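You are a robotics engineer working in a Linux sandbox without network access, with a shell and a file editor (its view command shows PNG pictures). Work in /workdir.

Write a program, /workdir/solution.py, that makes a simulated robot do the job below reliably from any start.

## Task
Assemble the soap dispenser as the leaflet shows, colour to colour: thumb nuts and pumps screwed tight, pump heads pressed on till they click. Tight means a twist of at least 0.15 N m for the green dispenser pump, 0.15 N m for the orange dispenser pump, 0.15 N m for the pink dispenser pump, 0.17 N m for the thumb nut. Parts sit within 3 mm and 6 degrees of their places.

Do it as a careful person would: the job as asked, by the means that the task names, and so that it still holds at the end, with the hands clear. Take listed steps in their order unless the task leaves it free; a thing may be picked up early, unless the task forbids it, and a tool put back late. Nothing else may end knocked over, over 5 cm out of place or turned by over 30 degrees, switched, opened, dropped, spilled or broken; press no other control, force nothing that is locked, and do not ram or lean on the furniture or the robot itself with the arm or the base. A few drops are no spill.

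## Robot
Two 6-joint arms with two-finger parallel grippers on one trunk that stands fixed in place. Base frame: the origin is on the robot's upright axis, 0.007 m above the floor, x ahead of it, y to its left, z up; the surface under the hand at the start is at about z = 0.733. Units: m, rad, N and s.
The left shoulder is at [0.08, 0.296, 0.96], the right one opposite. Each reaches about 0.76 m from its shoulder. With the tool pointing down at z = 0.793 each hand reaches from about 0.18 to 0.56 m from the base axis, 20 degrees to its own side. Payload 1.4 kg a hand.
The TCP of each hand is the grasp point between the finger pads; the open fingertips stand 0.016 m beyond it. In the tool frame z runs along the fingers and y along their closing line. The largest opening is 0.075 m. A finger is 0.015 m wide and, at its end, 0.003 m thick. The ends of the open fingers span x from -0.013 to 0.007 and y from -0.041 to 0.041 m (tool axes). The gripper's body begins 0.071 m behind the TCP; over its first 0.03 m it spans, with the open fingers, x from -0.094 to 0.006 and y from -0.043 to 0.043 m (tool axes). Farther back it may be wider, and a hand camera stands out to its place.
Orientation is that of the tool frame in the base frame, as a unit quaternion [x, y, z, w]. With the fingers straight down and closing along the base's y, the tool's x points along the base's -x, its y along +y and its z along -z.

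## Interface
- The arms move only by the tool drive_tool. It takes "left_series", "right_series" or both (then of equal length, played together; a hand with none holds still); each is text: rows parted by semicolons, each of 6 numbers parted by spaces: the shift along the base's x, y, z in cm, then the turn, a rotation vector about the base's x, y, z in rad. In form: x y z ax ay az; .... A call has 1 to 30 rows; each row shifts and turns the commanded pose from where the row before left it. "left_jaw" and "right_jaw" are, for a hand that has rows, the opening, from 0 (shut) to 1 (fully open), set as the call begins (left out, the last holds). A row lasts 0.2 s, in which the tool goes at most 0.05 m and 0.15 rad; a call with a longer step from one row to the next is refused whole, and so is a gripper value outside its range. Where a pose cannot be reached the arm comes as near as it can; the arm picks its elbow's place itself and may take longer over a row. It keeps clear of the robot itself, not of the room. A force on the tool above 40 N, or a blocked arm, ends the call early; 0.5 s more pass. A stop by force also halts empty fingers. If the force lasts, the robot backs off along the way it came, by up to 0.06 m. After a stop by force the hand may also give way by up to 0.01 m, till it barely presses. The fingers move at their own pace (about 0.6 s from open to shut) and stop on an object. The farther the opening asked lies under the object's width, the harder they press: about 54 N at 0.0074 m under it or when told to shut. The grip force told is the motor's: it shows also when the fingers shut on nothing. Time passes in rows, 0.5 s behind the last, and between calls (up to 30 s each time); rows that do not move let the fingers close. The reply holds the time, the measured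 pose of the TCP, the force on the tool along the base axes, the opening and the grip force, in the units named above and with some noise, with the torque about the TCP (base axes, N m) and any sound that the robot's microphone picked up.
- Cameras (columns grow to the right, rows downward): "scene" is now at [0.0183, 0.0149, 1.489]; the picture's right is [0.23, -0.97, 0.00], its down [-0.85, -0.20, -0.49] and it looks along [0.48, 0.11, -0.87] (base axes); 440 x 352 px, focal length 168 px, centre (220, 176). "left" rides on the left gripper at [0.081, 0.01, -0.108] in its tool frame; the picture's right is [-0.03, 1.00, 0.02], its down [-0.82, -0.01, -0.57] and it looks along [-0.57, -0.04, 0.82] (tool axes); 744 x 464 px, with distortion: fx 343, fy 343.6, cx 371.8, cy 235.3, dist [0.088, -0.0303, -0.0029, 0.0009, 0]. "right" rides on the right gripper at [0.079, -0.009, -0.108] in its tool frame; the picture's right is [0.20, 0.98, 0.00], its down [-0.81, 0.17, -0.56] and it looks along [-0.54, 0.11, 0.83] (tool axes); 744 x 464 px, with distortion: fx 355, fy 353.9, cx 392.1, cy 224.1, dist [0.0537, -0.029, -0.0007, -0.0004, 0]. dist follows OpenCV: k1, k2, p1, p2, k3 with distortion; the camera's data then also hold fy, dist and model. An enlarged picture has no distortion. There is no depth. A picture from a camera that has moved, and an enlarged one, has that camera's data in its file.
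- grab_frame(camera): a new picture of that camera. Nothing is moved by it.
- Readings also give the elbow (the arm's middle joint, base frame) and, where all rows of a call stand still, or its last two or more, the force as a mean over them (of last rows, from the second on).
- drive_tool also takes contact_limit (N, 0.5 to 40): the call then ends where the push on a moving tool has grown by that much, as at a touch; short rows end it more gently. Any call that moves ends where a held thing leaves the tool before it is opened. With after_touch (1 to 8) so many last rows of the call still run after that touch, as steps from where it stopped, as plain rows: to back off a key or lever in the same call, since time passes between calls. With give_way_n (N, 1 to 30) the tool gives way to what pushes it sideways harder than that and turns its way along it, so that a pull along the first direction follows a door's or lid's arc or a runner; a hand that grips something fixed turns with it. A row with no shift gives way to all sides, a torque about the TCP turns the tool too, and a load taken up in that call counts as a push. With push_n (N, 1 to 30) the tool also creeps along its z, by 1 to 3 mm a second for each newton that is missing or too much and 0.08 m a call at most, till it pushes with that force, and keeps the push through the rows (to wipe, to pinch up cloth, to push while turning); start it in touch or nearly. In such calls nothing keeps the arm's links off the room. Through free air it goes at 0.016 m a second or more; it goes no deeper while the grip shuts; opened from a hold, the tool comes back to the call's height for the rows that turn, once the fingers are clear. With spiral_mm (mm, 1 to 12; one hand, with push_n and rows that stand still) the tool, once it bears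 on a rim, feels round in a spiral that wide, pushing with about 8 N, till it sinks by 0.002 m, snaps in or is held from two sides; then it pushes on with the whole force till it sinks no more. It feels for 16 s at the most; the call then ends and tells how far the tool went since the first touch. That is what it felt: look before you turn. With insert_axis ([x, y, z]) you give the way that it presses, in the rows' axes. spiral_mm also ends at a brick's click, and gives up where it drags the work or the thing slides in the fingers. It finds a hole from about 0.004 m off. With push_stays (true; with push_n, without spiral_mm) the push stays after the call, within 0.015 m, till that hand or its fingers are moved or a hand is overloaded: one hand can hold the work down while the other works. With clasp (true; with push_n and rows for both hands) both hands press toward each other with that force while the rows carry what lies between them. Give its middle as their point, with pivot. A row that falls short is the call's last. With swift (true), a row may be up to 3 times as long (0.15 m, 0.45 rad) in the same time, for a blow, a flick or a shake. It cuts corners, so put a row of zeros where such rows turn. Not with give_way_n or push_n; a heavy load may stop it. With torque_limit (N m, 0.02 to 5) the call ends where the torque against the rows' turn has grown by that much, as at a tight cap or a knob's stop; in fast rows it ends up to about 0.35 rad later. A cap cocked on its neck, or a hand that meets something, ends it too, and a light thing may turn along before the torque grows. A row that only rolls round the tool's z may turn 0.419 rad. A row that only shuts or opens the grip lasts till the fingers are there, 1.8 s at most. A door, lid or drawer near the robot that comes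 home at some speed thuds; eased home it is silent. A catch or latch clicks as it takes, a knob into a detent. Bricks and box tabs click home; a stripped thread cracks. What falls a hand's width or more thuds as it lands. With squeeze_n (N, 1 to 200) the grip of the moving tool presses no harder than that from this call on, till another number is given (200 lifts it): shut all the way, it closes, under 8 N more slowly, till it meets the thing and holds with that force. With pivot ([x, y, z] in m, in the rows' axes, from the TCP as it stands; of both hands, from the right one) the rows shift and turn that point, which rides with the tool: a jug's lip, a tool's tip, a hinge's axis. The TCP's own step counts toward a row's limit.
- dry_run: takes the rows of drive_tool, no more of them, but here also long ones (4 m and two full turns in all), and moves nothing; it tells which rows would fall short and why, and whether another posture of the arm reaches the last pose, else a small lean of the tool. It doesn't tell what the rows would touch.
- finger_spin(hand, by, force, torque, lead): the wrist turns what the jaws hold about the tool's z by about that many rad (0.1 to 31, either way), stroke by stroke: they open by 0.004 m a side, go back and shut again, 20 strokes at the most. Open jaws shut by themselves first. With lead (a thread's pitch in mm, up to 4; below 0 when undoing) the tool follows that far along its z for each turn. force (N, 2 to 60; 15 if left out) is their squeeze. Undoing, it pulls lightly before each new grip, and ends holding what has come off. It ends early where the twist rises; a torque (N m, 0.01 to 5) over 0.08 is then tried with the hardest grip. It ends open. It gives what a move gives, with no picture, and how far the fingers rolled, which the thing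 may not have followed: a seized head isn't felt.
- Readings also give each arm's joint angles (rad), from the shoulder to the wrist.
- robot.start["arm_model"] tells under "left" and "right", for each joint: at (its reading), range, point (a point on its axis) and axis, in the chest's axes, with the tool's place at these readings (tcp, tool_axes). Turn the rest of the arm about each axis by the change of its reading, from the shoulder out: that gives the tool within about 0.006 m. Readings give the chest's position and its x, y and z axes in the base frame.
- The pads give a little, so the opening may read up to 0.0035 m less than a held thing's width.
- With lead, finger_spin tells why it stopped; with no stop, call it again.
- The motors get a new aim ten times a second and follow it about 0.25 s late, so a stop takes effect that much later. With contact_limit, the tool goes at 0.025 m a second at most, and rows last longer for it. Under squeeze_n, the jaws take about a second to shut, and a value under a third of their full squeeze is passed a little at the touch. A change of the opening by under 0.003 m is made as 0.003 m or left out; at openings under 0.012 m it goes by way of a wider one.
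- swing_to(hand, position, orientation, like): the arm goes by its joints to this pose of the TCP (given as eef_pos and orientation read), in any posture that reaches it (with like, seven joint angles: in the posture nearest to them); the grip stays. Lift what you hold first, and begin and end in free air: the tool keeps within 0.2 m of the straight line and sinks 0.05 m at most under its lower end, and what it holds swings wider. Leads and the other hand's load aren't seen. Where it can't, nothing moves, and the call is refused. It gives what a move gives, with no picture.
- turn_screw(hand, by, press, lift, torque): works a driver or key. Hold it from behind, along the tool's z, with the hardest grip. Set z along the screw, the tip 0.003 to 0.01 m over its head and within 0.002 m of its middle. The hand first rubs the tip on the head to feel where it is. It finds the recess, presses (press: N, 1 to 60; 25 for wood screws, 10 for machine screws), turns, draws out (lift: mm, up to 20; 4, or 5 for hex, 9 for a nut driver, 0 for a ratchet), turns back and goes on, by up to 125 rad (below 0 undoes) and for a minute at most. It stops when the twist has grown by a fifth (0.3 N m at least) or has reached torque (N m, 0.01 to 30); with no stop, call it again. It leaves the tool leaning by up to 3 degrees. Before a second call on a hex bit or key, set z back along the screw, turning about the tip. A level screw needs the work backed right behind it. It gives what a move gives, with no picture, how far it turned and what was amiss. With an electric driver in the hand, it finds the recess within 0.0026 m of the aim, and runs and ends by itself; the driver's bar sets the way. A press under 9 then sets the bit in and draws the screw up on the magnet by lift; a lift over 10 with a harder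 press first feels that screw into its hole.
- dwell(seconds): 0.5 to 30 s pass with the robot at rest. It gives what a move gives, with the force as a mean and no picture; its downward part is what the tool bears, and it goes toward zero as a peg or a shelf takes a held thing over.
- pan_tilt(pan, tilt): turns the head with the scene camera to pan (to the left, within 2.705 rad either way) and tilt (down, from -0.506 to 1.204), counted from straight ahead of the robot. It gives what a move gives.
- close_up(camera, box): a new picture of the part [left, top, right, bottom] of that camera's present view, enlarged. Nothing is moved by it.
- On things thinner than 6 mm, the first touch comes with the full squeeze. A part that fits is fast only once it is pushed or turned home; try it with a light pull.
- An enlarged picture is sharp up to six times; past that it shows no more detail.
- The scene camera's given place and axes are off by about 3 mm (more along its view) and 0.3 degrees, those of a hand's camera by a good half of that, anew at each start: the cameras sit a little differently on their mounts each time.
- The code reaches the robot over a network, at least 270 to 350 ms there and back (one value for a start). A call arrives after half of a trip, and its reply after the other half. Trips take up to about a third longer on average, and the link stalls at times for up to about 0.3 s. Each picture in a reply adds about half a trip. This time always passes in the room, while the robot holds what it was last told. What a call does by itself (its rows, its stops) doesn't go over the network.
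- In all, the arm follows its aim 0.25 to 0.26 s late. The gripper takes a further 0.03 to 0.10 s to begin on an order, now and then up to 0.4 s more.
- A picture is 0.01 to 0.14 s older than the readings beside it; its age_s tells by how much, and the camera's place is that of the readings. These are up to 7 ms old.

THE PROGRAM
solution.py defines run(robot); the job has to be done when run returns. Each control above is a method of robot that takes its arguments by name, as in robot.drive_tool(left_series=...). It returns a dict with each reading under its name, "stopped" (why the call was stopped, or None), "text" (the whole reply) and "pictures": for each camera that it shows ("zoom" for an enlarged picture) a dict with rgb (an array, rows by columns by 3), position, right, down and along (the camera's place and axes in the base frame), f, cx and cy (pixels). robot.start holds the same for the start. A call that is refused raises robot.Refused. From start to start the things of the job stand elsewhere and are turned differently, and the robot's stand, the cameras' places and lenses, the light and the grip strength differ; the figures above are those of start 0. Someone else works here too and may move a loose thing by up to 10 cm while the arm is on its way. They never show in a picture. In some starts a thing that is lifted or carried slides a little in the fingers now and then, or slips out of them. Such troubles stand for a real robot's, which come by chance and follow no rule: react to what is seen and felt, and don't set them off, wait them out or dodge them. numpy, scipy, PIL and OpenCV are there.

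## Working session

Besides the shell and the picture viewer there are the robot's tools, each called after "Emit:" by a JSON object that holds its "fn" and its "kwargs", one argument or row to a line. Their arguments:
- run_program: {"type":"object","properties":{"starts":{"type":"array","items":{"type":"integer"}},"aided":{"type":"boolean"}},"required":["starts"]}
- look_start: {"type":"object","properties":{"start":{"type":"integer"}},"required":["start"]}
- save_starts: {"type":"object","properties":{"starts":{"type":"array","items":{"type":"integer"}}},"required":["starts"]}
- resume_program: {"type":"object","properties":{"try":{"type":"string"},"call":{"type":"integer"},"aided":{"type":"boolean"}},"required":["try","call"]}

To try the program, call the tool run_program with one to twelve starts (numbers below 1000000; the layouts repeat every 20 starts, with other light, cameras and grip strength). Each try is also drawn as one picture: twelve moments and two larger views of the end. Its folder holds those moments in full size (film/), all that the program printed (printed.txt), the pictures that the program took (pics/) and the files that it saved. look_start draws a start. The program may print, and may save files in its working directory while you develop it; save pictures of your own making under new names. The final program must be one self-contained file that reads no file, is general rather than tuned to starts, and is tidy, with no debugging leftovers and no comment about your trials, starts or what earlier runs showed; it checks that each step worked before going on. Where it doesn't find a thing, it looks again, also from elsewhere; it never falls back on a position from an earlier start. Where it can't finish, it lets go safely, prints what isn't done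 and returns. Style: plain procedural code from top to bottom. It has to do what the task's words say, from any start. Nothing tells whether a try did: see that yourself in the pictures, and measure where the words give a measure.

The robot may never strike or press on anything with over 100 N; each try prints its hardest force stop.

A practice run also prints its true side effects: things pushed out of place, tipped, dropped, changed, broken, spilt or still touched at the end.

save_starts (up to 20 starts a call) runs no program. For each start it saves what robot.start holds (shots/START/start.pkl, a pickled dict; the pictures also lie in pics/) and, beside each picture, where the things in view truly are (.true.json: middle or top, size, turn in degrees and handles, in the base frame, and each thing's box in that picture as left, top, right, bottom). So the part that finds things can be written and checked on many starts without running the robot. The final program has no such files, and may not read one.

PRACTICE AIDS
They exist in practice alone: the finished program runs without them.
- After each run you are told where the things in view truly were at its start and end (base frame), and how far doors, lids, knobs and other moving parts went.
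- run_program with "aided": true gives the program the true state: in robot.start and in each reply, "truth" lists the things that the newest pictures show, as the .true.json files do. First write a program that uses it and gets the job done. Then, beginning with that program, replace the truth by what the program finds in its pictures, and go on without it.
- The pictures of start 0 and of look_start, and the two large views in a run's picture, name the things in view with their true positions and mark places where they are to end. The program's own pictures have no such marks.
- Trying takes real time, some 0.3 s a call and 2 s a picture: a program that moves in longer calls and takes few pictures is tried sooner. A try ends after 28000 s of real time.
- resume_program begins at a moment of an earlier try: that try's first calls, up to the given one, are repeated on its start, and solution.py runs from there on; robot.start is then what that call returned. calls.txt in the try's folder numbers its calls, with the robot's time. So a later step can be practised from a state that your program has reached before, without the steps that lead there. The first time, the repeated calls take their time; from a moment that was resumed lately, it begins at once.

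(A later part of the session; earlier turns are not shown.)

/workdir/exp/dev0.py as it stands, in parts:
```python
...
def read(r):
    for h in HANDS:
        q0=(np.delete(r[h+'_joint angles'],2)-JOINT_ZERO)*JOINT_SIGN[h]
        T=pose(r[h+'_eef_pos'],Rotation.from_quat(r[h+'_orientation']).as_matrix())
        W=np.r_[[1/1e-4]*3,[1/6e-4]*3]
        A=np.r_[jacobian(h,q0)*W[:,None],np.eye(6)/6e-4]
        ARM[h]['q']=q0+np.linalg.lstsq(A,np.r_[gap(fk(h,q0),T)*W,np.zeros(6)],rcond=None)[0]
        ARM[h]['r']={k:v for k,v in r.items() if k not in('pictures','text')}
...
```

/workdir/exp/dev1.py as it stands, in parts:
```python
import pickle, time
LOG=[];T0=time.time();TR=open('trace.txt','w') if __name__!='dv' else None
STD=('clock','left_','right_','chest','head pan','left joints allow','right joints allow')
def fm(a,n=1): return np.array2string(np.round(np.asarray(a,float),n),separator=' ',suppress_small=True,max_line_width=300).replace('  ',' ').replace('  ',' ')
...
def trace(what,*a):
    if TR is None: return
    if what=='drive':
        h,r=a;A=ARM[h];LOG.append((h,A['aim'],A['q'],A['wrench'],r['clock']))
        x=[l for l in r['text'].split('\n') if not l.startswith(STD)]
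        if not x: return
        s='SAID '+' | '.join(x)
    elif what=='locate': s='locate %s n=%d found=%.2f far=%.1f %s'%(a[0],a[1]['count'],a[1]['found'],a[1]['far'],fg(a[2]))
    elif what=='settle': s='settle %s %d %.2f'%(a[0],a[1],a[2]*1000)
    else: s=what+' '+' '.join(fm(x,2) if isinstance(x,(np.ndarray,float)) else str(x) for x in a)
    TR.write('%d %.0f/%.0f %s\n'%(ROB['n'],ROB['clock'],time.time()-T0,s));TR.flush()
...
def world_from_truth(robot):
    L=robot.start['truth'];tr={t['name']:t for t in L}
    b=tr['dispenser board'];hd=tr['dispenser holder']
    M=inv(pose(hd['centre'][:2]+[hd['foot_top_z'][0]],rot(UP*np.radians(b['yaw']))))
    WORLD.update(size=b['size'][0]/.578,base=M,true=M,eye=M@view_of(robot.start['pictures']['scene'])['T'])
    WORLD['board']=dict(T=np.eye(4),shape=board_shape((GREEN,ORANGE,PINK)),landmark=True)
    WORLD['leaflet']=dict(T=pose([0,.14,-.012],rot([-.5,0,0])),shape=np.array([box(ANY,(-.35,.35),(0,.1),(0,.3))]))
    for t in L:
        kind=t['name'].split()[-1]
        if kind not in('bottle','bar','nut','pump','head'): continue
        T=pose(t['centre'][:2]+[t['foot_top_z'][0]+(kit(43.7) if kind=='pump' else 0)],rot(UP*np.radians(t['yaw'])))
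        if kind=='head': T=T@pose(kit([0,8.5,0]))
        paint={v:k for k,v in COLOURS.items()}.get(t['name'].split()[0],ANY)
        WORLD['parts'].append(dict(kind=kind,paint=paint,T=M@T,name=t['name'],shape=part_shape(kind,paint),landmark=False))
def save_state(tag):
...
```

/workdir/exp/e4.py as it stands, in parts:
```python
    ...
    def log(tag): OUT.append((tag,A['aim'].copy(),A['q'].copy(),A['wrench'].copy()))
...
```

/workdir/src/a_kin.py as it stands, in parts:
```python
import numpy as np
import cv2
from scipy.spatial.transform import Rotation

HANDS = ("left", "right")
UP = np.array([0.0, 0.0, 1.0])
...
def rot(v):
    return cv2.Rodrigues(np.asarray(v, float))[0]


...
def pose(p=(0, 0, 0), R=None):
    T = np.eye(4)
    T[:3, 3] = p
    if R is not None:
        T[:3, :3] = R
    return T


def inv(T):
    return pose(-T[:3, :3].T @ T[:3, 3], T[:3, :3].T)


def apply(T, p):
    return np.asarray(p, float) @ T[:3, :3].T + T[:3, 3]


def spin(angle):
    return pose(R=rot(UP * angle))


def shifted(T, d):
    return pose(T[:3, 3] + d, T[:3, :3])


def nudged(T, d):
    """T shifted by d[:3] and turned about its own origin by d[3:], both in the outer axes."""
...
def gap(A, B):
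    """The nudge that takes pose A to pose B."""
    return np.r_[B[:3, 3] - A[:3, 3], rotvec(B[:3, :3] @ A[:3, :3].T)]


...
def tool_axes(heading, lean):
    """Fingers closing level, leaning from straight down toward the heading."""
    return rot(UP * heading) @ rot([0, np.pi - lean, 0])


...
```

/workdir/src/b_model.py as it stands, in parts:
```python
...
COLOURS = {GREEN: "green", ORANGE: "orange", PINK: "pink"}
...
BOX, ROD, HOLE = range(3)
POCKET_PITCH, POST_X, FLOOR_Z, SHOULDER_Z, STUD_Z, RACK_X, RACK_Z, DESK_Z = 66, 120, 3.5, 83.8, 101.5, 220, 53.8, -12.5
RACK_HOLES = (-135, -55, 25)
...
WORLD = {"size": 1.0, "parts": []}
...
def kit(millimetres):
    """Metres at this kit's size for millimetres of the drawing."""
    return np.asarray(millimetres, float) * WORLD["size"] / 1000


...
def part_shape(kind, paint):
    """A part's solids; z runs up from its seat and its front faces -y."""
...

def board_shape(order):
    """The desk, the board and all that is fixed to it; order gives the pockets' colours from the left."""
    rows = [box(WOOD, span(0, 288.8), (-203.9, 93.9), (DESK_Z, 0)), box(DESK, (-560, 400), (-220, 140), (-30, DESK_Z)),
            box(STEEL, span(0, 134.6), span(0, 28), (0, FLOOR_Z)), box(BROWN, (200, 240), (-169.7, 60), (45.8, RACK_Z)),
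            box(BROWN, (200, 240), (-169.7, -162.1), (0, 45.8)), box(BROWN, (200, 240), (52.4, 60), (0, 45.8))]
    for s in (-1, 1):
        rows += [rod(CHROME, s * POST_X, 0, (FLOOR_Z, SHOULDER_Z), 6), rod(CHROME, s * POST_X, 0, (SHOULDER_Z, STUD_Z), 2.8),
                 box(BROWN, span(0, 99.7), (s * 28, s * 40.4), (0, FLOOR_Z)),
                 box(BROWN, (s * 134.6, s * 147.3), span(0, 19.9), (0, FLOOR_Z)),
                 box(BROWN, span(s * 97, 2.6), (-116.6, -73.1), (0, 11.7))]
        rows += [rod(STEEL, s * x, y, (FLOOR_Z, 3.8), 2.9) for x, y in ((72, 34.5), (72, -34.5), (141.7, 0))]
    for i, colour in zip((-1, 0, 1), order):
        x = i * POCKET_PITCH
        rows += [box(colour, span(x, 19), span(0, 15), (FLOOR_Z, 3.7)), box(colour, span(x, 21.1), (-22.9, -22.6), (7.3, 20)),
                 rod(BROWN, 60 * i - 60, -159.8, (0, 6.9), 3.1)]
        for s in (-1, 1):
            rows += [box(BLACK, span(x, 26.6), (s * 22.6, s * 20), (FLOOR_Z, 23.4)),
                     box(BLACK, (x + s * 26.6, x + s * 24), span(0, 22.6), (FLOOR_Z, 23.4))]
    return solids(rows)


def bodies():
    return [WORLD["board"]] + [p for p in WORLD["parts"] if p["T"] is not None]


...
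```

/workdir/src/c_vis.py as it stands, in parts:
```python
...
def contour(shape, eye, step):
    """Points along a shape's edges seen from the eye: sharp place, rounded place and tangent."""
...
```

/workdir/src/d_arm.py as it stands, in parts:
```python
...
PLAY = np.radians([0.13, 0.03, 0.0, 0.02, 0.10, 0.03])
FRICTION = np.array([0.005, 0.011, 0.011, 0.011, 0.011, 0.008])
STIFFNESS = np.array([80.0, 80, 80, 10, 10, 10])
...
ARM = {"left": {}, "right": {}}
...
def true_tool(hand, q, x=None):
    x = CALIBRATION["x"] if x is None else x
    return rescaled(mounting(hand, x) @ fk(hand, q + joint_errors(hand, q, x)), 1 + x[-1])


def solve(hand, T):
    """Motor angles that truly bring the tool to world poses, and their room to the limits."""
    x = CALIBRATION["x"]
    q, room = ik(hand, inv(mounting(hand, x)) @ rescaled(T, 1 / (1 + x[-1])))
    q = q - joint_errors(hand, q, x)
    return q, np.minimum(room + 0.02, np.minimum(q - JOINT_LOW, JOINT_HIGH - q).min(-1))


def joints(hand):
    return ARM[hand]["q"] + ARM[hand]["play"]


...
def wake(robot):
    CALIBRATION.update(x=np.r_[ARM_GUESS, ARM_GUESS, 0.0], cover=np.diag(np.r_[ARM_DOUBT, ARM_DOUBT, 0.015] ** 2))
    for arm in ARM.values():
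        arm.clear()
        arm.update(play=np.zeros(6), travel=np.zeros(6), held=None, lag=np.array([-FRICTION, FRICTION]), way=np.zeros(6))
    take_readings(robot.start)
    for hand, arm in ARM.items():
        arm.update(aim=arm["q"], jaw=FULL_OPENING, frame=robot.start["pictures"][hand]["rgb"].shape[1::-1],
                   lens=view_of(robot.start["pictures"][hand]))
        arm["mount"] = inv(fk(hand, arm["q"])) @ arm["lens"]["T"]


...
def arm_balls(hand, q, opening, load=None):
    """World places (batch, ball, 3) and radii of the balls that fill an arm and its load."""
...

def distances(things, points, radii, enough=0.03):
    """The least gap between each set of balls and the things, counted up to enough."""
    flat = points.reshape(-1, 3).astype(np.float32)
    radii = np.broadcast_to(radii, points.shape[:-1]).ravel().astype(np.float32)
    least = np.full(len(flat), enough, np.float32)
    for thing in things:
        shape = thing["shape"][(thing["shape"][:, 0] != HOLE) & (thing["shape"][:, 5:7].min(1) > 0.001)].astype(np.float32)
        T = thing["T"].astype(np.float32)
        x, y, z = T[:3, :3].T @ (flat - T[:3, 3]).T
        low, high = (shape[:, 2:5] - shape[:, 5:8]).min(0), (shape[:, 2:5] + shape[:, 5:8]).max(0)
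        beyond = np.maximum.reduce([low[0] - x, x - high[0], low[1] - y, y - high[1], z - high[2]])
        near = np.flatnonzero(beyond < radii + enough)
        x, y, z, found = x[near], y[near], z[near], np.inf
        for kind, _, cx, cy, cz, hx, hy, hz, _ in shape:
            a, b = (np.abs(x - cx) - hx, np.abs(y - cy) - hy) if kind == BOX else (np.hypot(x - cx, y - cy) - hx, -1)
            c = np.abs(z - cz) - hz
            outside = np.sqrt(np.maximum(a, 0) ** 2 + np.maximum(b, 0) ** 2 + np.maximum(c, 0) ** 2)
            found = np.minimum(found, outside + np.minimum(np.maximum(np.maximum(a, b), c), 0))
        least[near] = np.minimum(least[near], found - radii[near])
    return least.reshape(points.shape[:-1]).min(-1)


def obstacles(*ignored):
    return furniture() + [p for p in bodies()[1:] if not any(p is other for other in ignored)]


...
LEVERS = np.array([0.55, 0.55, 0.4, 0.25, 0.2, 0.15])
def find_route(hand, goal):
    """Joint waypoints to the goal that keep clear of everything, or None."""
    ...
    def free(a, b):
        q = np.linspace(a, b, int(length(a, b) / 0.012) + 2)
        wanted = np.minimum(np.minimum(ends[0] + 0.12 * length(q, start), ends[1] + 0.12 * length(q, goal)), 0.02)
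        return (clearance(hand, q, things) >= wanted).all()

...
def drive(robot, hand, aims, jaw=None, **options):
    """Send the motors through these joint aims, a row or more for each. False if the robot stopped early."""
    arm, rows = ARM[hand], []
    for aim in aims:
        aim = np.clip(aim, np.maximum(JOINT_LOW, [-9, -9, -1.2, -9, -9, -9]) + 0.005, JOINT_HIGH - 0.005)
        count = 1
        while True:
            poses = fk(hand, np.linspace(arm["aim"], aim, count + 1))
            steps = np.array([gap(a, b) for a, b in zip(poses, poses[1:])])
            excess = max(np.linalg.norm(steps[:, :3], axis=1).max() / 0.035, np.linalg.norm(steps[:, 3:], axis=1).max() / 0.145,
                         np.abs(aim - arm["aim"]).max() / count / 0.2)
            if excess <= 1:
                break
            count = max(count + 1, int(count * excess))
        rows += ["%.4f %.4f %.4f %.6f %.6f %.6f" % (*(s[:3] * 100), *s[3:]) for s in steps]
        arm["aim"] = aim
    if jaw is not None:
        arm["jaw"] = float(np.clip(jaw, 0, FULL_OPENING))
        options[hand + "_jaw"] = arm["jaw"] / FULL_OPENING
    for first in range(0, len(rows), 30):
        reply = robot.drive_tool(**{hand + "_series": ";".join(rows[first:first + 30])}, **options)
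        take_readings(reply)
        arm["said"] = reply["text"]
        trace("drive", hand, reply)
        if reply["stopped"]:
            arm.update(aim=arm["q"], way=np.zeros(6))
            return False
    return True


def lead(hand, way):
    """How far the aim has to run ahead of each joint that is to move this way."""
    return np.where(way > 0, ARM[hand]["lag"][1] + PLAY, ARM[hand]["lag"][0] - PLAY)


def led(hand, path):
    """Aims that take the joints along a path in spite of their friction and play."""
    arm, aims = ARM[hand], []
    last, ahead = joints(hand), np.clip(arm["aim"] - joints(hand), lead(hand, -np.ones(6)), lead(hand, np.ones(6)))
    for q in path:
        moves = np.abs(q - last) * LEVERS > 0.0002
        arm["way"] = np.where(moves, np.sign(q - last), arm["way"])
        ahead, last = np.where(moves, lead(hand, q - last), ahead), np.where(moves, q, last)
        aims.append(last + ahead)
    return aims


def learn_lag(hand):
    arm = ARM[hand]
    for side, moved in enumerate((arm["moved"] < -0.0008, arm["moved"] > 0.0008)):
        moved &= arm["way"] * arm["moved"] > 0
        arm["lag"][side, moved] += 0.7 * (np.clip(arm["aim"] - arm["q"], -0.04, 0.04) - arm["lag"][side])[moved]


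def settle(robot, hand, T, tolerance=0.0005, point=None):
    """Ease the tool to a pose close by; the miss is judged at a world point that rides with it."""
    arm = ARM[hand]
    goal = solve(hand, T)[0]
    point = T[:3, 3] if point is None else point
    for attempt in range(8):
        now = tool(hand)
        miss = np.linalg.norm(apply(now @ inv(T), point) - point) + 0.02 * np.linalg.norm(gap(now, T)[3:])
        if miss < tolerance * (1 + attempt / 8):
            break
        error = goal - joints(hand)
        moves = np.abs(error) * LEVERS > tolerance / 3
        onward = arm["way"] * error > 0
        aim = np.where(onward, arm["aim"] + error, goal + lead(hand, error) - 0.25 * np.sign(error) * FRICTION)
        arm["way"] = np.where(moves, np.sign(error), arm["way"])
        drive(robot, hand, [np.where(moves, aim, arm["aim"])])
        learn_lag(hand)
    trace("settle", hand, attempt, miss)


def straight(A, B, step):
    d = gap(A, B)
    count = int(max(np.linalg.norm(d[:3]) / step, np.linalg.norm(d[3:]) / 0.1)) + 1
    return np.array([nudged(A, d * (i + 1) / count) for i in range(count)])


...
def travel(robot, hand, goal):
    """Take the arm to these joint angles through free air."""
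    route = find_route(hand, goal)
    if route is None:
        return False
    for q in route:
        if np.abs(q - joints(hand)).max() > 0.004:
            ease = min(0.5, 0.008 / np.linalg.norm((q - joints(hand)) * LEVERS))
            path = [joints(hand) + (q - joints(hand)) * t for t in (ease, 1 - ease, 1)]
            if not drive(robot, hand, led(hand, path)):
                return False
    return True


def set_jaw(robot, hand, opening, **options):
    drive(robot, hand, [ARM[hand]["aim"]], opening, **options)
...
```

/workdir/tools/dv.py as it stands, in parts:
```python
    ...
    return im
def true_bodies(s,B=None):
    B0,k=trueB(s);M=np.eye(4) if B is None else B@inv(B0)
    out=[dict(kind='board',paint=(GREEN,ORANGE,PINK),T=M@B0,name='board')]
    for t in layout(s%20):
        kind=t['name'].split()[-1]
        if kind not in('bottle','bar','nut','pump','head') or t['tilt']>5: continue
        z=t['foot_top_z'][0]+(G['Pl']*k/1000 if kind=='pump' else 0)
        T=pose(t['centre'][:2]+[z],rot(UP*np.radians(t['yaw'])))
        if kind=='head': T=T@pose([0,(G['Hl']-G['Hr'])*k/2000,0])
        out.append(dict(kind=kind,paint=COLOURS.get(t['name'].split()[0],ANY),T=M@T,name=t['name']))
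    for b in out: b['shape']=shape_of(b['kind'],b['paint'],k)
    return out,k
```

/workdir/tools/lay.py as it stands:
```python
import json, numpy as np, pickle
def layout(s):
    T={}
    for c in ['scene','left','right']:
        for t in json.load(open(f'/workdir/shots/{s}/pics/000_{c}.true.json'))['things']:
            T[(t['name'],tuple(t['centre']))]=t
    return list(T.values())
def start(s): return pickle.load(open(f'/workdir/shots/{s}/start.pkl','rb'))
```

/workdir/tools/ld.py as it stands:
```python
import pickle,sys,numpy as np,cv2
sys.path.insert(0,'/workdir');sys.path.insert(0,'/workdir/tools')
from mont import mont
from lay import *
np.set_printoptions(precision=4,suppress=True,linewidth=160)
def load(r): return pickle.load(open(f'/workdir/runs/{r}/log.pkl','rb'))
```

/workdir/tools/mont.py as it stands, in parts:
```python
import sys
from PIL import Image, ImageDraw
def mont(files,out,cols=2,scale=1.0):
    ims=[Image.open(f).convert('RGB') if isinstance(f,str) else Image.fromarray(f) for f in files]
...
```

```bash
cd /workdir && python3 - <<'E'
import sys;sys.path.insert(0,'tools')
from ld import *
ims=[]
for r in ('007_start2','007_start18'):
    LOG,PICS,st=load(r);print([(i,p.get('what')) for i,p in enumerate(PICS) if p.get('what') and ('nut' in p['what'] or 'post' in p['what'] or 'head' in p['what'])])
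    for p in PICS:
        if p.get('what') and ('nut' in p['what'] or (r[-1]=='8' and 'head' in p['what'])): 
            im=p['rgb'];h,w=im.shape[:2];m=min(h,w);ims.append(cv2.resize((255*(im[(h-m)//2:(h+m)//2,(w-m)//2:(w+m)//2]/255.)**.7).astype(np.uint8),(300,300),interpolation=cv2.INTER_AREA))
mont(ims[:20],'/tmp/a.png',5)
E
```

```text
[(10, 'post'), (11, 'thumb nut'), (17, 'orange pump head'), (19, 'pink pump head'), (20, 'post'), (22, 'thumb nut'), (27, 'thumb nut'), (33, 'orange pump head'), (34, 'green pump head'), (35, 'pink pump head'), (36, 'thumb nut'), (39, 'thumb nut'), (44, 'orange pump head'), (45, 'pink pump head'), (47, 'thumb nut'), (50, 'orange pump head'), (52, 'post'), (54, 'post'), (58, 'post'), (62, 'green pump head'), (67, 'post'), (69, 'orange pump head'), (71, 'pink pump head'), (74, 'post'), (78, 'green pump head'), (80, 'thumb nut'), (85, 'thumb nut'), (87, 'thumb nut'), (89, 'post'), (90, 'orange pump head'), (92, 'post'), (99, 'post'), (101, 'thumb nut'), (104, 'post'), (110, 'orange pump head'), (115, 'post'), (116, 'post'), (123, 'green pump head'), (124, 'orange pump head'), (125, 'post'), (126, 'pink pump head'), (130, 'orange pump head'), (131, 'pink pump head'), (134, 'green pump head'), (138, 'thumb nut'), (140, 'post'), (146, 'orange pump head'), (149, 'post')]
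[(10, 'thumb nut'), (12, 'pink pump head'), (13, 'orange pump head'), (14, 'post'), (23, 'thumb nut'), (26, 'thumb nut'), (27, 'pink pump head'), (28, 'orange pump head'), (29, 'green pump head'), (32, 'thumb nut'), (33, 'orange pump head'), (34, 'pink pump head'), (37, 'thumb nut'), (38, 'post'), (39, 'green pump head'), (46, 'post'), (47, 'pink pump head'), (48, 'thumb nut'), (49, 'orange pump head'), (52, 'post'), (54, 'thumb nut'), (60, 'green pump head'), (61, 'post'), (62, 'thumb nut'), (63, 'orange pump head'), (68, 'post'), (72, 'green pump head'), (76, 'green pump head'), (77, 'thumb nut'), (78, 'pink pump head'), (79, 'orange pump head'), (83, 'post'), (85, 'thumb nut'), (87, 'pink pump head'), (88, 'orange pump head'), (92, 'post'), (93, 'pink pump head'), (94, 'thumb nut'), (99, 'post'), (106, 'thumb nut'), (107, 'orange pump head'), (108, 'post'), (110, 'green pump head'), (114, 'pink pump head'), (115, 'thumb nut'), (116, 'orange pump head'), (120, 'thumb nut'), (122, 'green pump head'), (127, 'post'), (130, 'thumb nut'), (139, 'post'), (141, 'green pump head'), (143, 'post'), (144, 'thumb nut'), (146, 'orange pump head'), (147, 'pink pump head'), (151, 'post'), (152, 'post')]
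```

View /tmp/a.png

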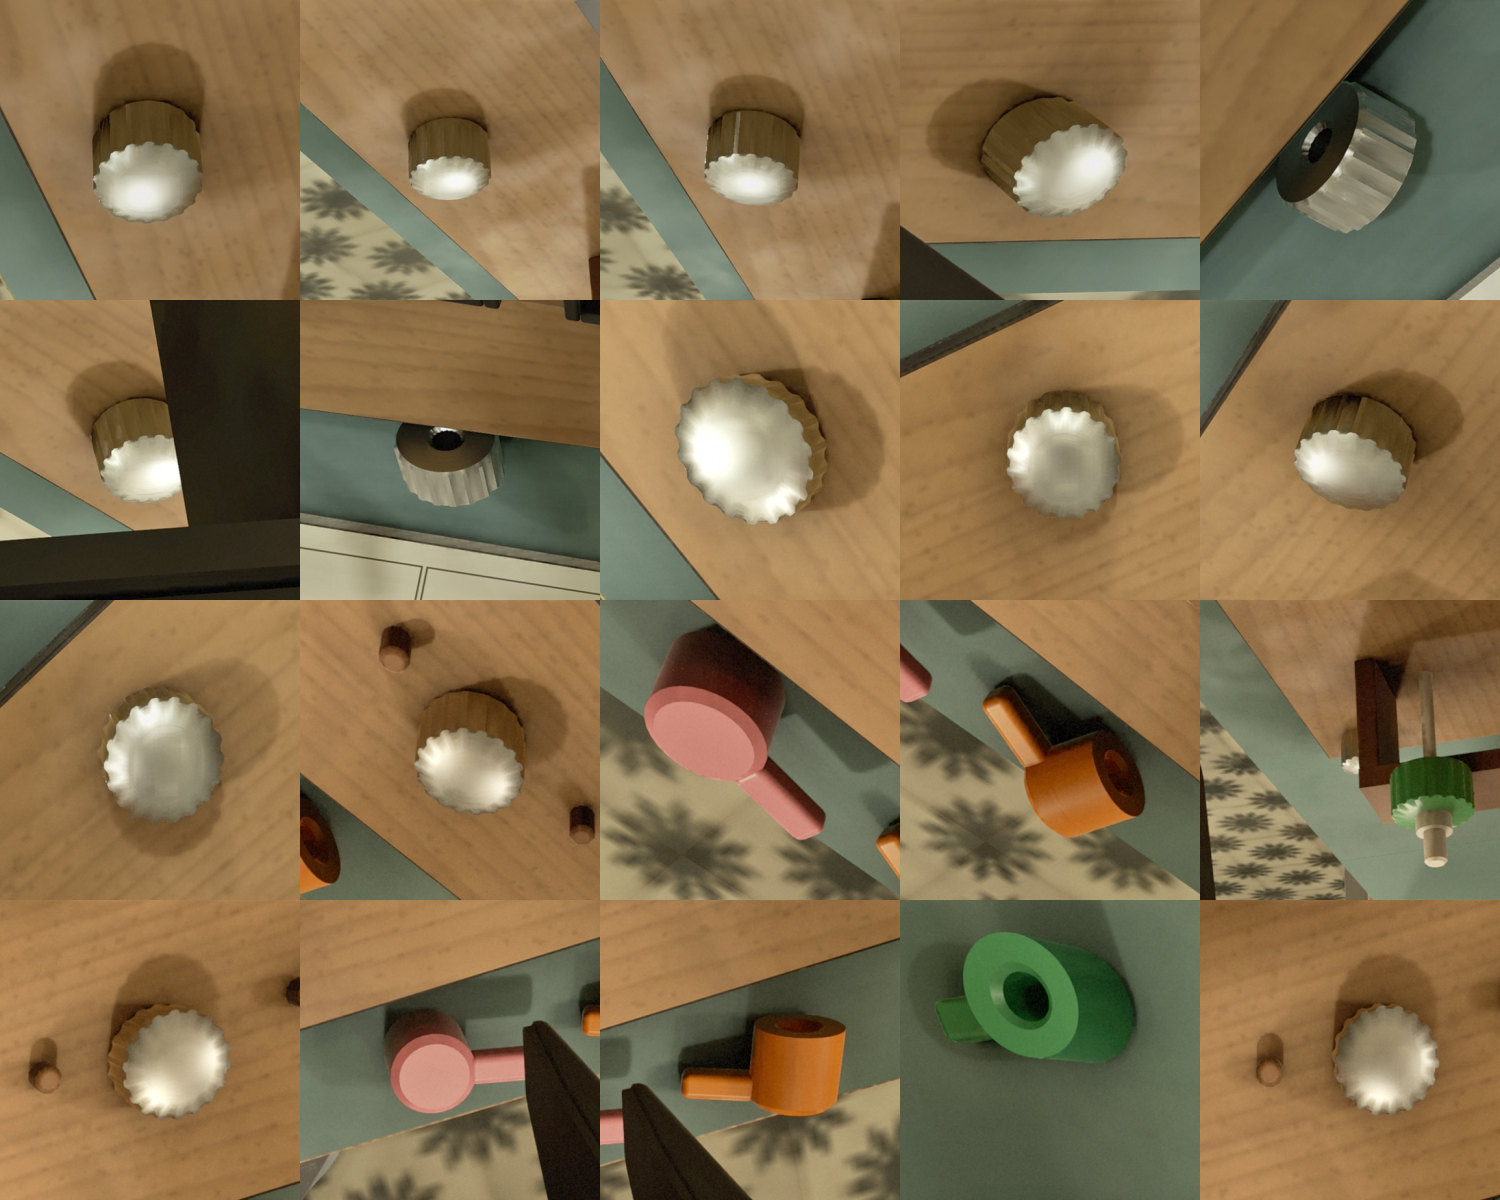

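```bash
cd /workdir && python3 - <<'E'
import re
s=open('src/d_arm.py').read()
a=s.index('def distances(');b=s.index('def obstacles(')
s=s[:a]+'''def distances(things, points, radii, enough=0.03):
    """The least gap between each set of balls and the things, counted up to enough."""
    flat = points.reshape(-1, 3).T.astype(np.float32, order="C")
    radii = np.broadcast_to(radii, points.shape[:-1]).ravel().astype(np.float32)
    least = np.full(len(radii), enough, np.float32)
    low, high = (flat - radii).min(1, initial=9) - enough, (flat + radii).max(1, initial=-9) + enough
    for thing in things:
        shape, T = thing["shape"].astype(np.float32), thing["T"].astype(np.float32)
        middle, half = apply(T, shape[:, 2:5]), shape[:, 5:8] @ np.abs(T[:3, :3]).T
        close = ((middle + half > low) & (middle - half < high)).all(1)
        for i in np.flatnonzero(close & (shape[:, 0] != HOLE) & (shape[:, 5:7].min(1) > 0.001)):
            near = np.flatnonzero(flat[2] - radii < middle[i, 2] + half[i, 2] + enough)
            x, y, z = np.abs(T[:3, :3].T @ (flat[:, near] - middle[i, :, None].astype(np.float32)))
            hx, hy, hz = shape[i, 5:8]
            a, b = (x - hx, y - hy) if shape[i, 0] == BOX else (np.hypot(x, y) - hx, -1)
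            outside = np.sqrt(np.maximum(a, 0) ** 2 + np.maximum(b, 0) ** 2 + np.maximum(z - hz, 0) ** 2)
            inside = np.minimum(np.maximum(np.maximum(a, b), z - hz), 0)
            least[near] = np.minimum(least[near], outside + inside - radii[near])
    return least.reshape(points.shape[:-1]).min(-1)


'''+s[b:]
a=s.index('def lead(');b=s.index('def straight(')
s=s[:a]+'''def led(hand, path):
    """Aims that take the joints along a path in spite of their friction and play."""
    aims, last = [], joints(hand)
    ahead = np.clip(ARM[hand]["aim"] - last - ARM[hand]["bias"], -0.5 * FRICTION, 0.5 * FRICTION)
    for q in path:
        moves = np.abs(q - last) * LEVERS > 0.0003
        ahead, last = np.where(moves, np.sign(q - last) * FRICTION, ahead), np.where(moves, q, last)
        aims.append(last + ahead + ARM[hand]["bias"])
    return aims


def settle(robot, hand, T, tolerance=0.0007, points=None, upright=0.4):
    """Ease the tool to a pose close by; the miss is judged at world points that ride with it."""
    arm, goal = ARM[hand], solve(hand, T)[0]
    points = T[None, :3, 3] if points is None else np.atleast_2d(points)
    way = np.zeros(6)

    def misses(q):
        now = true_tool(hand, q)
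        off = (apply(now @ inv(T), points) - points) * [1, 1, upright]
        return np.r_[off.ravel() / np.sqrt(len(points)), 0.03 * gap(T, now)[3:]]

    for attempt in range(8):
        miss = misses(joints(hand))
        if np.linalg.norm(miss) < tolerance * (1 + attempt / 8):
            break
        rates = np.array([misses(joints(hand) + 1e-4 * e) - miss for e in np.eye(6)]).T / 1e-4
        options = []
        for chosen in itertools.product((0, 1), repeat=6):
            A = rates * chosen
            step = np.linalg.solve(A.T @ A + 0.02 ** 2 * np.eye(6), -A.T @ miss)
            options.append((np.linalg.norm(miss + A @ step) + 0.0003 * LEVERS @ chosen, step))
        step = min(options[1:], key=lambda option: option[0])[1]
        ahead = arm["aim"] - joints(hand) - arm["bias"]
        fresh = np.maximum(np.minimum(ahead * np.sign(step), 1.3 * FRICTION), 0.8 * FRICTION) * np.sign(step)
        ahead = np.where(step * way > 0, ahead, np.where(step != 0, fresh, np.clip(ahead, -0.5 * FRICTION, 0.5 * FRICTION)))
        way = np.sign(step)
        drive(robot, hand, [joints(hand) + arm["bias"] + ahead + step])
    trace("settle", hand, attempt, np.linalg.norm(misses(joints(hand))))


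'''+s[b:]
s=s.replace('arm, goal = ARM[hand], solve(hand, T)[0]\n    points','arm = ARM[hand]\n    points')
s=s.replace('FRICTION = np.array([0.005, 0.011, 0.011, 0.011, 0.011, 0.008])','FRICTION = np.array([0.007, 0.013, 0.011, 0.011, 0.009, 0.006])')
s=s.replace('held=None, lag=np.array([-FRICTION, FRICTION]), way=np.zeros(6))','held=None, bias=np.zeros(6), trips=0)')
s=s.replace('arm.update(aim=arm["q"], way=np.zeros(6))','arm.update(aim=arm["q"], trips=0)')
s=s.replace('''            if not drive(robot, hand, led(hand, path)):
                return False
    return True
''','''            if not drive(robot, hand, led(hand, path)):
                return False
            arm["trips"] += 1
            arm["bias"] += np.clip(q - joints(hand), -0.02, 0.02) * (np.abs(arm["moved"]) > 0.02) / min(arm["trips"] + 2, 10)
    return True
''').replace('''    route = find_route(hand, goal)
''','''    arm, route = ARM[hand], find_route(hand, goal)
''')
open('src/d_arm.py','w').write(s)
s=open('src/a_kin.py').read()
s='import itertools\n\n'+s.replace('import numpy as np\nimport cv2\n','import cv2\nimport numpy as np\n')
s=s.replace('''def shifted(T, d):
    return pose(T[:3, 3] + d, T[:3, :3])
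''','''def shifted(T, d):
    T = np.array(T)
    T[..., :3, 3] += d
    return T
''')
open('src/a_kin.py','w').write(s)
s=open('src/b_model.py').read()
s=s.replace('''def board_shape(order):''','''def new_part(kind, paint):
    shape = part_shape(kind, paint)
    solid = shape[shape[:, 0] != HOLE]
    outline = np.concatenate([contour(solid, np.full(3, side), 0.002)[0] for side in (1.0, -1.0)])
    return {"kind": kind, "paint": paint, "name": (COLOURS.get(paint, "") + " " + kind).strip(), "shape": shape,
            "outline": outline, "middle": shape[0, 2:5], "T": None, "landmark": False, "fitted": False}


def middle_of(part):
    return apply(part["T"], part["middle"])


def resting_poses(part):
    """The ways in which a part can lie on a level top with its middle over the origin, the upright one first."""
    side, flipped = rot([np.pi / 2, 0, 0]), rot([np.pi, 0, 0])
    attitudes = {"bottle": [np.eye(3), side, side @ rot(UP * np.pi / 2)], "bar": [np.eye(3), side],
                 "nut": [np.eye(3), side, flipped], "pump": [side],
                 "head": [np.eye(3), side @ rot(UP * 1.3), side @ rot(UP * -1.3), flipped]}[part["kind"]]
    return [pose(-np.r_[(R @ part["middle"])[:2], (part["outline"] @ R[2]).min()], R) for R in attitudes]


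def board_shape(order):''')
open('src/b_model.py','w').write(s)
E
cat > src/e_plan.py <<'E'


# ---------------------------------------------------------------- choosing grasps

HEADINGS = np.arange(24) * np.pi / 12
ALL_ROUND, LENGTHWISE, CROSSWISE = slice(None), slice(0, None, 12), slice(6, None, 12)
# Where a part can be gripped: width, x, lowest and highest z (mm), the headings that fit, and a handicap.
GRIP_ZONES = {"bottle": [(20.1, 0, 82, 99, ALL_ROUND, 0), (38.6, 0, 52, 74, LENGTHWISE, 0.6), (46, 0, 52, 74, CROSSWISE, 0.6)],
              "bar": [(34, x, -0.5, 8.4, LENGTHWISE, abs(x) / 50) for x in (-101, -36, -31, 31, 36, 101)],
              "nut": [(23.8, 0, 0.5, 13, ALL_ROUND, 0)],
              "pump": [(30, 0, 0.5, 14.5, ALL_ROUND, 0), (8, 0, 23, 33, ALL_ROUND, 2.5)],
              "head": [(22, 0, 0.5, 18.5, ALL_ROUND, 0)]}
TILT_THAT_RIGHTS_ITSELF = {"nut": 0.55, "head": 0.36}
JAW_ROOM, LIFT, REGRASP = 0.016, 0.035, 2.5
GRASPS = {}


def blade_depth(points):
    """How far points in the tool frame lie inside a finger's outline, seen along the closing line."""
    x, z = points[..., 0], points[..., 2]
    return np.minimum(np.minimum(0.0065 - x, 0.016 - z), 0.74 * (x + 0.004) + 0.67 * (0.016 - z))


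def grasp_table(part):
    """Tool poses in the part's frame by (style, heading), with each one's cost and each style's width."""
    if part["kind"] not in GRASPS:
        poses, costs, widths = [], [], []
        turns = np.array([spin(a) for a in HEADINGS])
        for width, x, low, high, headings, handicap in GRIP_ZONES[part["kind"]]:
            line = kit(np.linspace([x, 0, low], [x, 0, high], 20))
            for lean, across, along in itertools.product(range(-18, 18), (-7, -3, 1, 5), (1, 5, 8, 11)):
                G = pose(line.mean(0)) @ turns @ pose(R=tool_axes(0, lean * np.pi / 18)) @ pose([-across / 1e3, 0, -along / 1e3])
                touch = np.clip(blade_depth(apply(inv(G[0]), line)) / 0.004, 0, 1).mean() * (high - low)
                points = (part["outline"] - G[:, None, :3, 3]) @ G[:, :3, :3]
                snag = np.where(np.abs(points[..., 1]) > kit(width / 2 + 0.5), blade_depth(points), -1).max(1)
                cost = np.full(24, np.inf)
                cost[headings] = np.where(snag < -0.0015, np.clip(1 + snag / 0.004, 0, 1) * 2, np.inf)[headings]
                cost[points[..., 2].min(1) < -0.045] = np.inf
                if touch > 4 and np.isfinite(cost).any():
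                    poses.append(G)
                    costs.append(cost + handicap + (6 / touch) ** 2)
                    widths.append(kit(width))
        GRASPS[part["kind"]] = np.array(poses), np.array(costs, np.float32), np.array(widths)
    return GRASPS[part["kind"]]


def hovering(T):
    return shifted(T @ pose([0, 0, -0.032]), 0.02 * UP)


def reach_costs(hand, T, opening, lift, things):
    """How awkward it is to put the open hand at each pose and lift it from there; infinite where it can't be."""
    cost = np.full(len(T), np.inf, np.float32)
    at = np.flatnonzero((T[:, 2, 2] < -0.15) & (np.abs(T[:, 2, 1]) < 0.4))
    q, room = solve(hand, T[at])
    at, q, room = at[room > 0.02], q[room > 0.02], room[room > 0.02]
    (lifted, _), more = solve(hand, np.array([shifted(T[at], lift * UP), hovering(T[at])]))
    room = np.minimum(room, more.min(0) + 0.02)
    points, radii = arm_balls(hand, q, opening)
    tips = radii < 0.0069
    clear = np.minimum(distances(things, points[:, tips], radii[tips], 0.005),
                       distances(things, points[:, ~tips], radii[~tips] + 0.002, 0.005))
    points, radii = arm_balls(hand, lifted, opening)
    clear = np.minimum(clear, distances(things, points[:, radii > 0.017], radii[radii > 0.017] + 0.002, 0.005))
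    awkward = 2 * np.clip(1 - room / 0.3, 0, 1) ** 2 + 2.5 * (1 - clear / 0.005) ** 2 + 0.6 * (1 + T[at, 2, 2])
    cost[at] = np.where((room > 0.02) & (clear > 0.0008), awkward + 6 * T[at, 2, 1] ** 2, np.inf)
    return cost


def set_down(part, P, G):
    """Tool poses that lay the part at P with grasps G, tilting it a little where that spares the hand a steep lean."""
    T = P @ G
    lean = np.arctan2(-T[:, 2, 0], -T[:, 2, 2])
    most = TILT_THAT_RIGHTS_ITSELF.get(part["kind"], 0) * (1 if abs(P[2, 2]) > 0.5 else 0.6)
    R = Rotation.from_rotvec(T[:, :3, 1] * np.clip(lean - np.clip(lean, -0.35, 0.65), -most, most)[:, None]).as_matrix()
    outline = part["outline"] @ P[:3, :3].T
    T[:, :3, 3] -= P[:3, 3]
    T[:, :3] = R @ T[:, :3]
    return shifted(T, P[:3, 3] + UP * (outline[:, 2].min() - (R[:, 2] @ outline.T).min(1))[:, None])


def placement_costs(part, P, lift, laying=False):
    """Reach costs by (hand, style, heading) with the part at P."""
    G, own, widths = grasp_table(part)
    costs, things = np.full((2,) + own.shape, np.inf, np.float32), obstacles(part)
    for width in np.unique(widths):
        chosen = (widths == width)[:, None] & (np.isfinite(own) | (abs(P[2, 2]) > 0.99)) & ((P @ G)[..., 2, 2] < 0.1)
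        if chosen.any():
            T = set_down(part, P, G[chosen]) if laying else P @ G[chosen]
            for h, hand in enumerate(HANDS):
                costs[h][chosen] = reach_costs(hand, T, width + JAW_ROOM, lift, things)
    return costs


def free_spots(part):
    """A few clear places on the board, spread over the reach of both arms."""
    grid = kit([[x, y, 0] for x in range(-255, 170, 10) for y in range(-170, 60, 10)])
    radius = np.linalg.norm(part["outline"] - part["middle"], axis=1).max()
    raised = [dict(t, shape=t["shape"][apply(t["T"], t["shape"][:, 2:5])[:, 2] > 0]) for t in obstacles(part)]
    clear = distances(raised, grid[:, None] + 0.004 * UP, 0.0, radius + 0.03) - radius
    spots = []
    for wish in kit([[-215, -110], [-150, -150], [-35, -115], [35, -125], [145, -150]]):
        best = np.argmax(np.where(clear > 0.004, 2.5 * clear - np.linalg.norm(grid[:, :2] - wish, axis=1), -9))
        if clear[best] > 0.004 and all(np.linalg.norm(grid[best] - s) > 0.03 for s in spots):
            spots.append(grid[best])
    return spots


def rack_seats():
    return [pose(kit([RACK_X, y, RACK_Z])) for y in RACK_HOLES]


def lift_from(part, P):
    """How far a part has to rise to come free."""
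    return float(kit(44)) + 0.012 if part["kind"] == "pump" and P[2, 2] > 0.8 else LIFT


def stopovers(part):
    """Poses at which the part can be set down for another grasp, with the costs of putting and of taking it."""
    if part["kind"] == "pump" and part["T"][2, 2] > 0.8:
        taken = [middle_of(p) for p in bodies()[1:] if p is not part]
        places = [P for P in rack_seats() if np.linalg.norm(taken - P[:3, 3], axis=1).min() > 0.035]
    elif part["kind"] == "bar":
        places = [pose(kit([0, -95, 11.7])) @ spin(a) for a in (0, np.pi)]
    else:
        attitudes = [P for P in resting_poses(part) if P[2, 2] > part["T"][2, 2] - 0.6]
        places = [shifted(P, spot) for spot in free_spots(part) for P in attitudes]
    found = []
    for P in places:
        standing = abs(P[2, 2]) > 0.99 and part["kind"] != "bar"
        axis = apply(P, part["middle"])
        for turn in range(1) if part["kind"] == "bar" else range(0, 24, 1 if standing else 2):
            Q = P @ spin(HEADINGS[turn]) if standing else pose(axis) @ spin(HEADINGS[turn]) @ pose(-axis) @ P
            if standing and turn:
                found.append((Q, *(np.roll(c, -1, -1) for c in found[-1][1:])))
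            else:
                take = placement_costs(part, Q, lift_from(part, Q))
                tilts = part["kind"] in TILT_THAT_RIGHTS_ITSELF and part["T"][2, 2] < 0.9
                found.append((Q, placement_costs(part, Q, LIFT, True) if tilts else take, take))
    return found


def plan_move(part, seats, rise, whim):
    """The next hand, grasp, width and place on the cheapest way to one of the seats, and whether it is a seat."""
    G, own, widths = grasp_table(part)
    own = own + whim * np.random.default_rng(int(whim * 1e3)).random(own.shape, np.float32)
    first = placement_costs(part, part["T"], lift_from(part, part["T"])) + own
    places, onward = [], []
    for seat in seats:
        put = placement_costs(part, seat, rise)
        for turn in range(0, 24, {"nut": 1, "pump": 1, "head": 24}.get(part["kind"], 12)):
            places.append(seat @ spin(HEADINGS[turn]))
            onward.append(np.roll(put, -turn, -1))
    count, best = len(places), np.min(onward, 0)
    if (first + best).min() > min(first.min() + best.min() + REGRASP + 1.5, 99):
        between, direct = stopovers(part), best
        for _ in range(4):
            left = [REGRASP + (take + own + best).min() for _, _, take in between]
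            best = direct
            for (_, put, _), rest in zip(between, left):
                best = np.minimum(best, put + rest)
        places += [stop[0] for stop in between]
        onward += [put + rest for (_, put, _), rest in zip(between, left)]
    choice = np.unravel_index((first + best).argmin(), best.shape)
    trace("plan", part["name"], first[choice], own[choice[1:]], best[choice])
    if not np.isfinite((first + best)[choice]):
        return None
    target = int(np.argmin([c[choice] for c in onward]))
    return HANDS[choice[0]], G[choice[1:]], widths[choice[1]], places[target], target < count


def plan_strokes(part, seat, rise):
    """The hand, grasp, first heading and sweep that turn a part on its thread with the longest sure strokes."""
    G, own, widths = grasp_table(part)
    costs = placement_costs(part, seat, rise) + np.where(widths == widths[0], own[:, 0], np.inf)[:, None]
    best, worst = (np.inf,), costs
    for steps in range(1, 15):
        worst = np.maximum(worst, np.roll(costs, steps, -1))
        h, style, start = np.unravel_index(worst.argmin(), worst.shape)
        best = min(best, (worst.min() - 2.5 * np.log(steps), h, style, start, steps))
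    if np.isfinite(best[0]):
        return HANDS[best[1]], G[best[2], best[3]], widths[0], HEADINGS[best[4]]
    return None
E
python3 - <<'E'
s=open('/workdir/exp/dev1.py').read()
s=s.replace("WORLD['parts'].append(dict(kind=kind,paint=paint,T=M@T,name=t['name'],shape=part_shape(kind,paint),landmark=False))","WORLD['parts'].append(dict(new_part(kind,paint),T=M@T))")
s=s.replace("if TR is None: return\n","if TR is None: return print(what,*a) if what=='plan' else None\n").replace("if __name__!='dv'","if __name__ not in('dv','__main__x')")
s=s.replace("isinstance(x,(np.ndarray,float))","isinstance(x,(np.ndarray,float,np.floating))")
open('/workdir/exp/dev1.py','w').write(s)
s=open('/workdir/tools/dv.py').read()
a=s.index('def true_bodies')
s=s[:a]+'''exec(open('/workdir/exp/dev1.py').read())
class Fake:
    def __init__(s,n): s.start=start(n);s.start['truth']=layout(n%20)
def fake_world(n):
    WORLD.clear();WORLD.update(size=1.,parts=[]);GRASPS.clear();r=Fake(n);world_from_truth(r);wake(r);return r
def get(name): return [p for p in WORLD['parts'] if p['name']==name][0]
'''
open('/workdir/tools/dv.py','w').write(s)
E
cat > /tmp/t.py <<'E'
import sys;sys.path.insert(0,'/workdir/tools')
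from dv import *
fake_world(int(sys.argv[1]))
def desc(T): return 'head %.0f lean %.0f'%(np.degrees(np.arctan2(-T[0,1],T[1,1])),np.degrees(np.arctan2(-T[2,0],-T[2,2])))
def do(p,seats,rise):
    t=time.time();r=plan_move(p,seats,rise,0)
    if r: print('   ',r[0],desc(p['T']@r[1]),'->',desc(r[3]@r[1]),fm(inv(r[1])[:3,3]*1e3),r[4],fm(r[3][:3,3]*1e3),'%.1fs'%(time.time()-t))
    p['T']=seats[0]
    if p['kind'] in('nut','pump'):
        r=plan_strokes(p,seats[0],.012);print('    strokes',r and (r[0],desc(r[1]),fm(inv(r[1])[:3,3]*1e3),round(np.degrees(r[3]))))
C=['green','orange','pink']
for i,c in enumerate(C): do(get(c+' bottle'),[pose(kit([66*i-66,0,3.5]))],.03)
do(get('bar'),[pose(kit([0,0,83.5]))],.03)
for p,x in zip(sorted([p for p in WORLD['parts'] if p['kind']=='nut'],key=lambda p:p['T'][0,3]),(-120,120)): do(p,[pose(kit([x,0,91.5]))],.02)
for i,c in enumerate(C): do(get(c+' pump'),[pose(kit([66*i-66,0,93]))],.065)
for i,c in enumerate(C): do(get(c+' head'),[pose(kit([66*i-66,0,117]))],.022)
print({k:v[1].shape for k,v in GRASPS.items()})
E
python3 /tmp/t.py 0;python3 /tmp/t.py 9
```

```text
plan green bottle 0.28358144 0.28358144 0.0
    left head -5 lean 0 -> head -0 lean 0 [ 1. 0. 103.5] True [-67.5 0. 3.6] 1.3s
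plan orange bottle 0.28358144 0.28358144 0.0
    left head 60 lean 0 -> head -90 lean 0 [ 1. 0. 103.5] True [0. 0. 3.6] 0.8s
plan pink bottle 0.29516482 0.2860495 0.022571845
    left head -84 lean 10 -> head -0 lean 10 [ 13.1 0. 102.1] True [67.5 0. 3.6] 0.9s
plan bar 1.074488 1.074488 0.0
    left head -0 lean 0 -> head -0 lean 0 [28.7 -0. 9. ] True [ 0. 0. 85.4] 2.0s
plan nut 1.3723661 0.44052914 0.0915809
    left head -1 lean 0 -> head -0 lean 0 [ 1. 0. 17.9] True [-122.7 0. 93.6] 0.5s
    strokes ('left', 'head 135 lean 0', '[ 1. -0. 17.9]', 210)
plan nut 1.6857433 1.1300743 0.2171227
    left head 63 lean 50 -> head -0 lean 50 [10.3 -0. 15.4] True [122.7 0. 93.6] 0.3s
    strokes ('left', 'head 75 lean 50', '[10.3 -0. 15.4]', 120)
plan green pump 1.056182 0.91339767 0.14037333
    right head 91 lean 40 -> head 60 lean 40 [ 9.9 0. 16.9] True [-67.5 0. 95.1] 0.6s
    strokes ('left', 'head 120 lean 0', '[ 1. -0. 18.7]', 210)
plan orange pump 1.0964237 0.88138235 0.21432744
    right head 67 lean 50 -> head 75 lean 50 [10.9 -0. 15.9] True [ 0. 0. 95.1] 0.3s
    strokes ('left', 'head 120 lean 10', '[ 2.3 -0. 18.6]', 210)
plan pink pump 1.075485 0.91339767 0.14037333
    right head 78 lean 40 -> head 45 lean 40 [ 9.9 0. 16.9] True [67.5 0. 95.1] 0.3s
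    strokes ('left', 'head 90 lean 30', '[ 4.8 0. 17.6]', 150)
plan green head 0.66350263 0.27442423 0.009115349
    left head 139 lean -10 -> head -75 lean -10 [-4.7 0. 20.6] True [-67.5 0. 119.6] 0.5s
plan orange head 0.33847108 0.31710932 0.010237486
    left head 7 lean -10 -> head 120 lean -10 [-4.7 -0. 20.6] True [ 0. 0. 119.6] 0.6s
plan pink head 0.652977 0.61658055 0.036184426
    left head 74 lean 20 -> head 60 lean 20 [ 8.3 0. 20.1] True [ 67.5 0. 119.6] 0.5s
{'bottle': (880, 24), 'bar': (1248, 24), 'nut': (556, 24), 'pump': (551, 24), 'head': (564, 24)}
plan green bottle 0.2865413 0.27742597 0.009115349
    left head -82 lean 10 -> head 60 lean 10 [ 16.7 0. 100. ] True [-65.9 0. 3.5] 1.4s
plan orange bottle 0.7384734 0.59810007 0.14037333
    left head 5 lean 40 -> head 60 lean 40 [63.1 0. 80.2] True [0. 0. 3.5] 0.4s
plan pink bottle 0.7547649 0.6743802 0.08167686
    left head 2 lean 30 -> head -0 lean 30 [24.4 0. 55.5] True [65.9 0. 3.5] 0.6s
plan bar 1.0880287 1.0789133 0.03878132
    left head -0 lean 10 -> head -0 lean 10 [28.2 -0. 6.5] True [ 0. 0. 83.4] 1.4s
plan nut 1.6393049 1.1073843 0.3
    left head 54 lean 60 -> head -0 lean 60 [10.8 0. 14.4] True [-119.8 0. 91.3] 0.4s
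    strokes ('left', 'head 135 lean 0', '[ 1. -0. 17.7]', 210)
plan nut inf 0.2324308 inf
    strokes ('right', 'head 105 lean 70', '[11.3 -0. 13.3]', 75)
plan green pump 1.1679392 0.8669795 0.3
    right head 90 lean 60 -> head 45 lean 60 [11.5 0. 14.7] True [-65.9 0. 92.8] 0.5s
    strokes ('left', 'head 120 lean 10', '[ 2.3 -0. 18.4]', 195)
plan orange pump 1.1142547 0.8836966 0.21432744
    right head 88 lean 50 -> head 60 lean 50 [10.7 0. 15.8] True [ 0. 0. 92.8] 0.2s
    strokes ('left', 'head 90 lean 50', '[10.7 -0. 15.8]', 135)
plan pink pump 2.9151502 0.8518698 0.3947879
    right head 65 lean 70 -> head 60 lean 70 [12. -0. 13.6] True [65.9 0. 92.8] 0.1s
    strokes ('left', 'head 60 lean 40', '[ 9.8 0. 16.7]', 90)
plan green head 0.9189334 0.5108102 0.21432744
    left head -23 lean 50 -> head 90 lean 50 [12.3 -0. 17.1] True [-65.9 0. 116.8] 0.4s
plan orange head 0.6358606 0.55537456 0.08038476
    left head -47 lean 30 -> head 60 lean 30 [ 9.7 0. 19.2] True [ 0. 0. 116.8] 0.4s
plan pink head 0.72513765 0.5108102 0.21432744
    right head 132 lean 50 -> head 75 lean 50 [12.3 -0. 17.1] True [ 65.9 0. 116.8] 0.4s
{'bottle': (878, 24), 'bar': (1288, 24), 'nut': (556, 24), 'pump': (566, 24), 'head': (564, 24)}
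```

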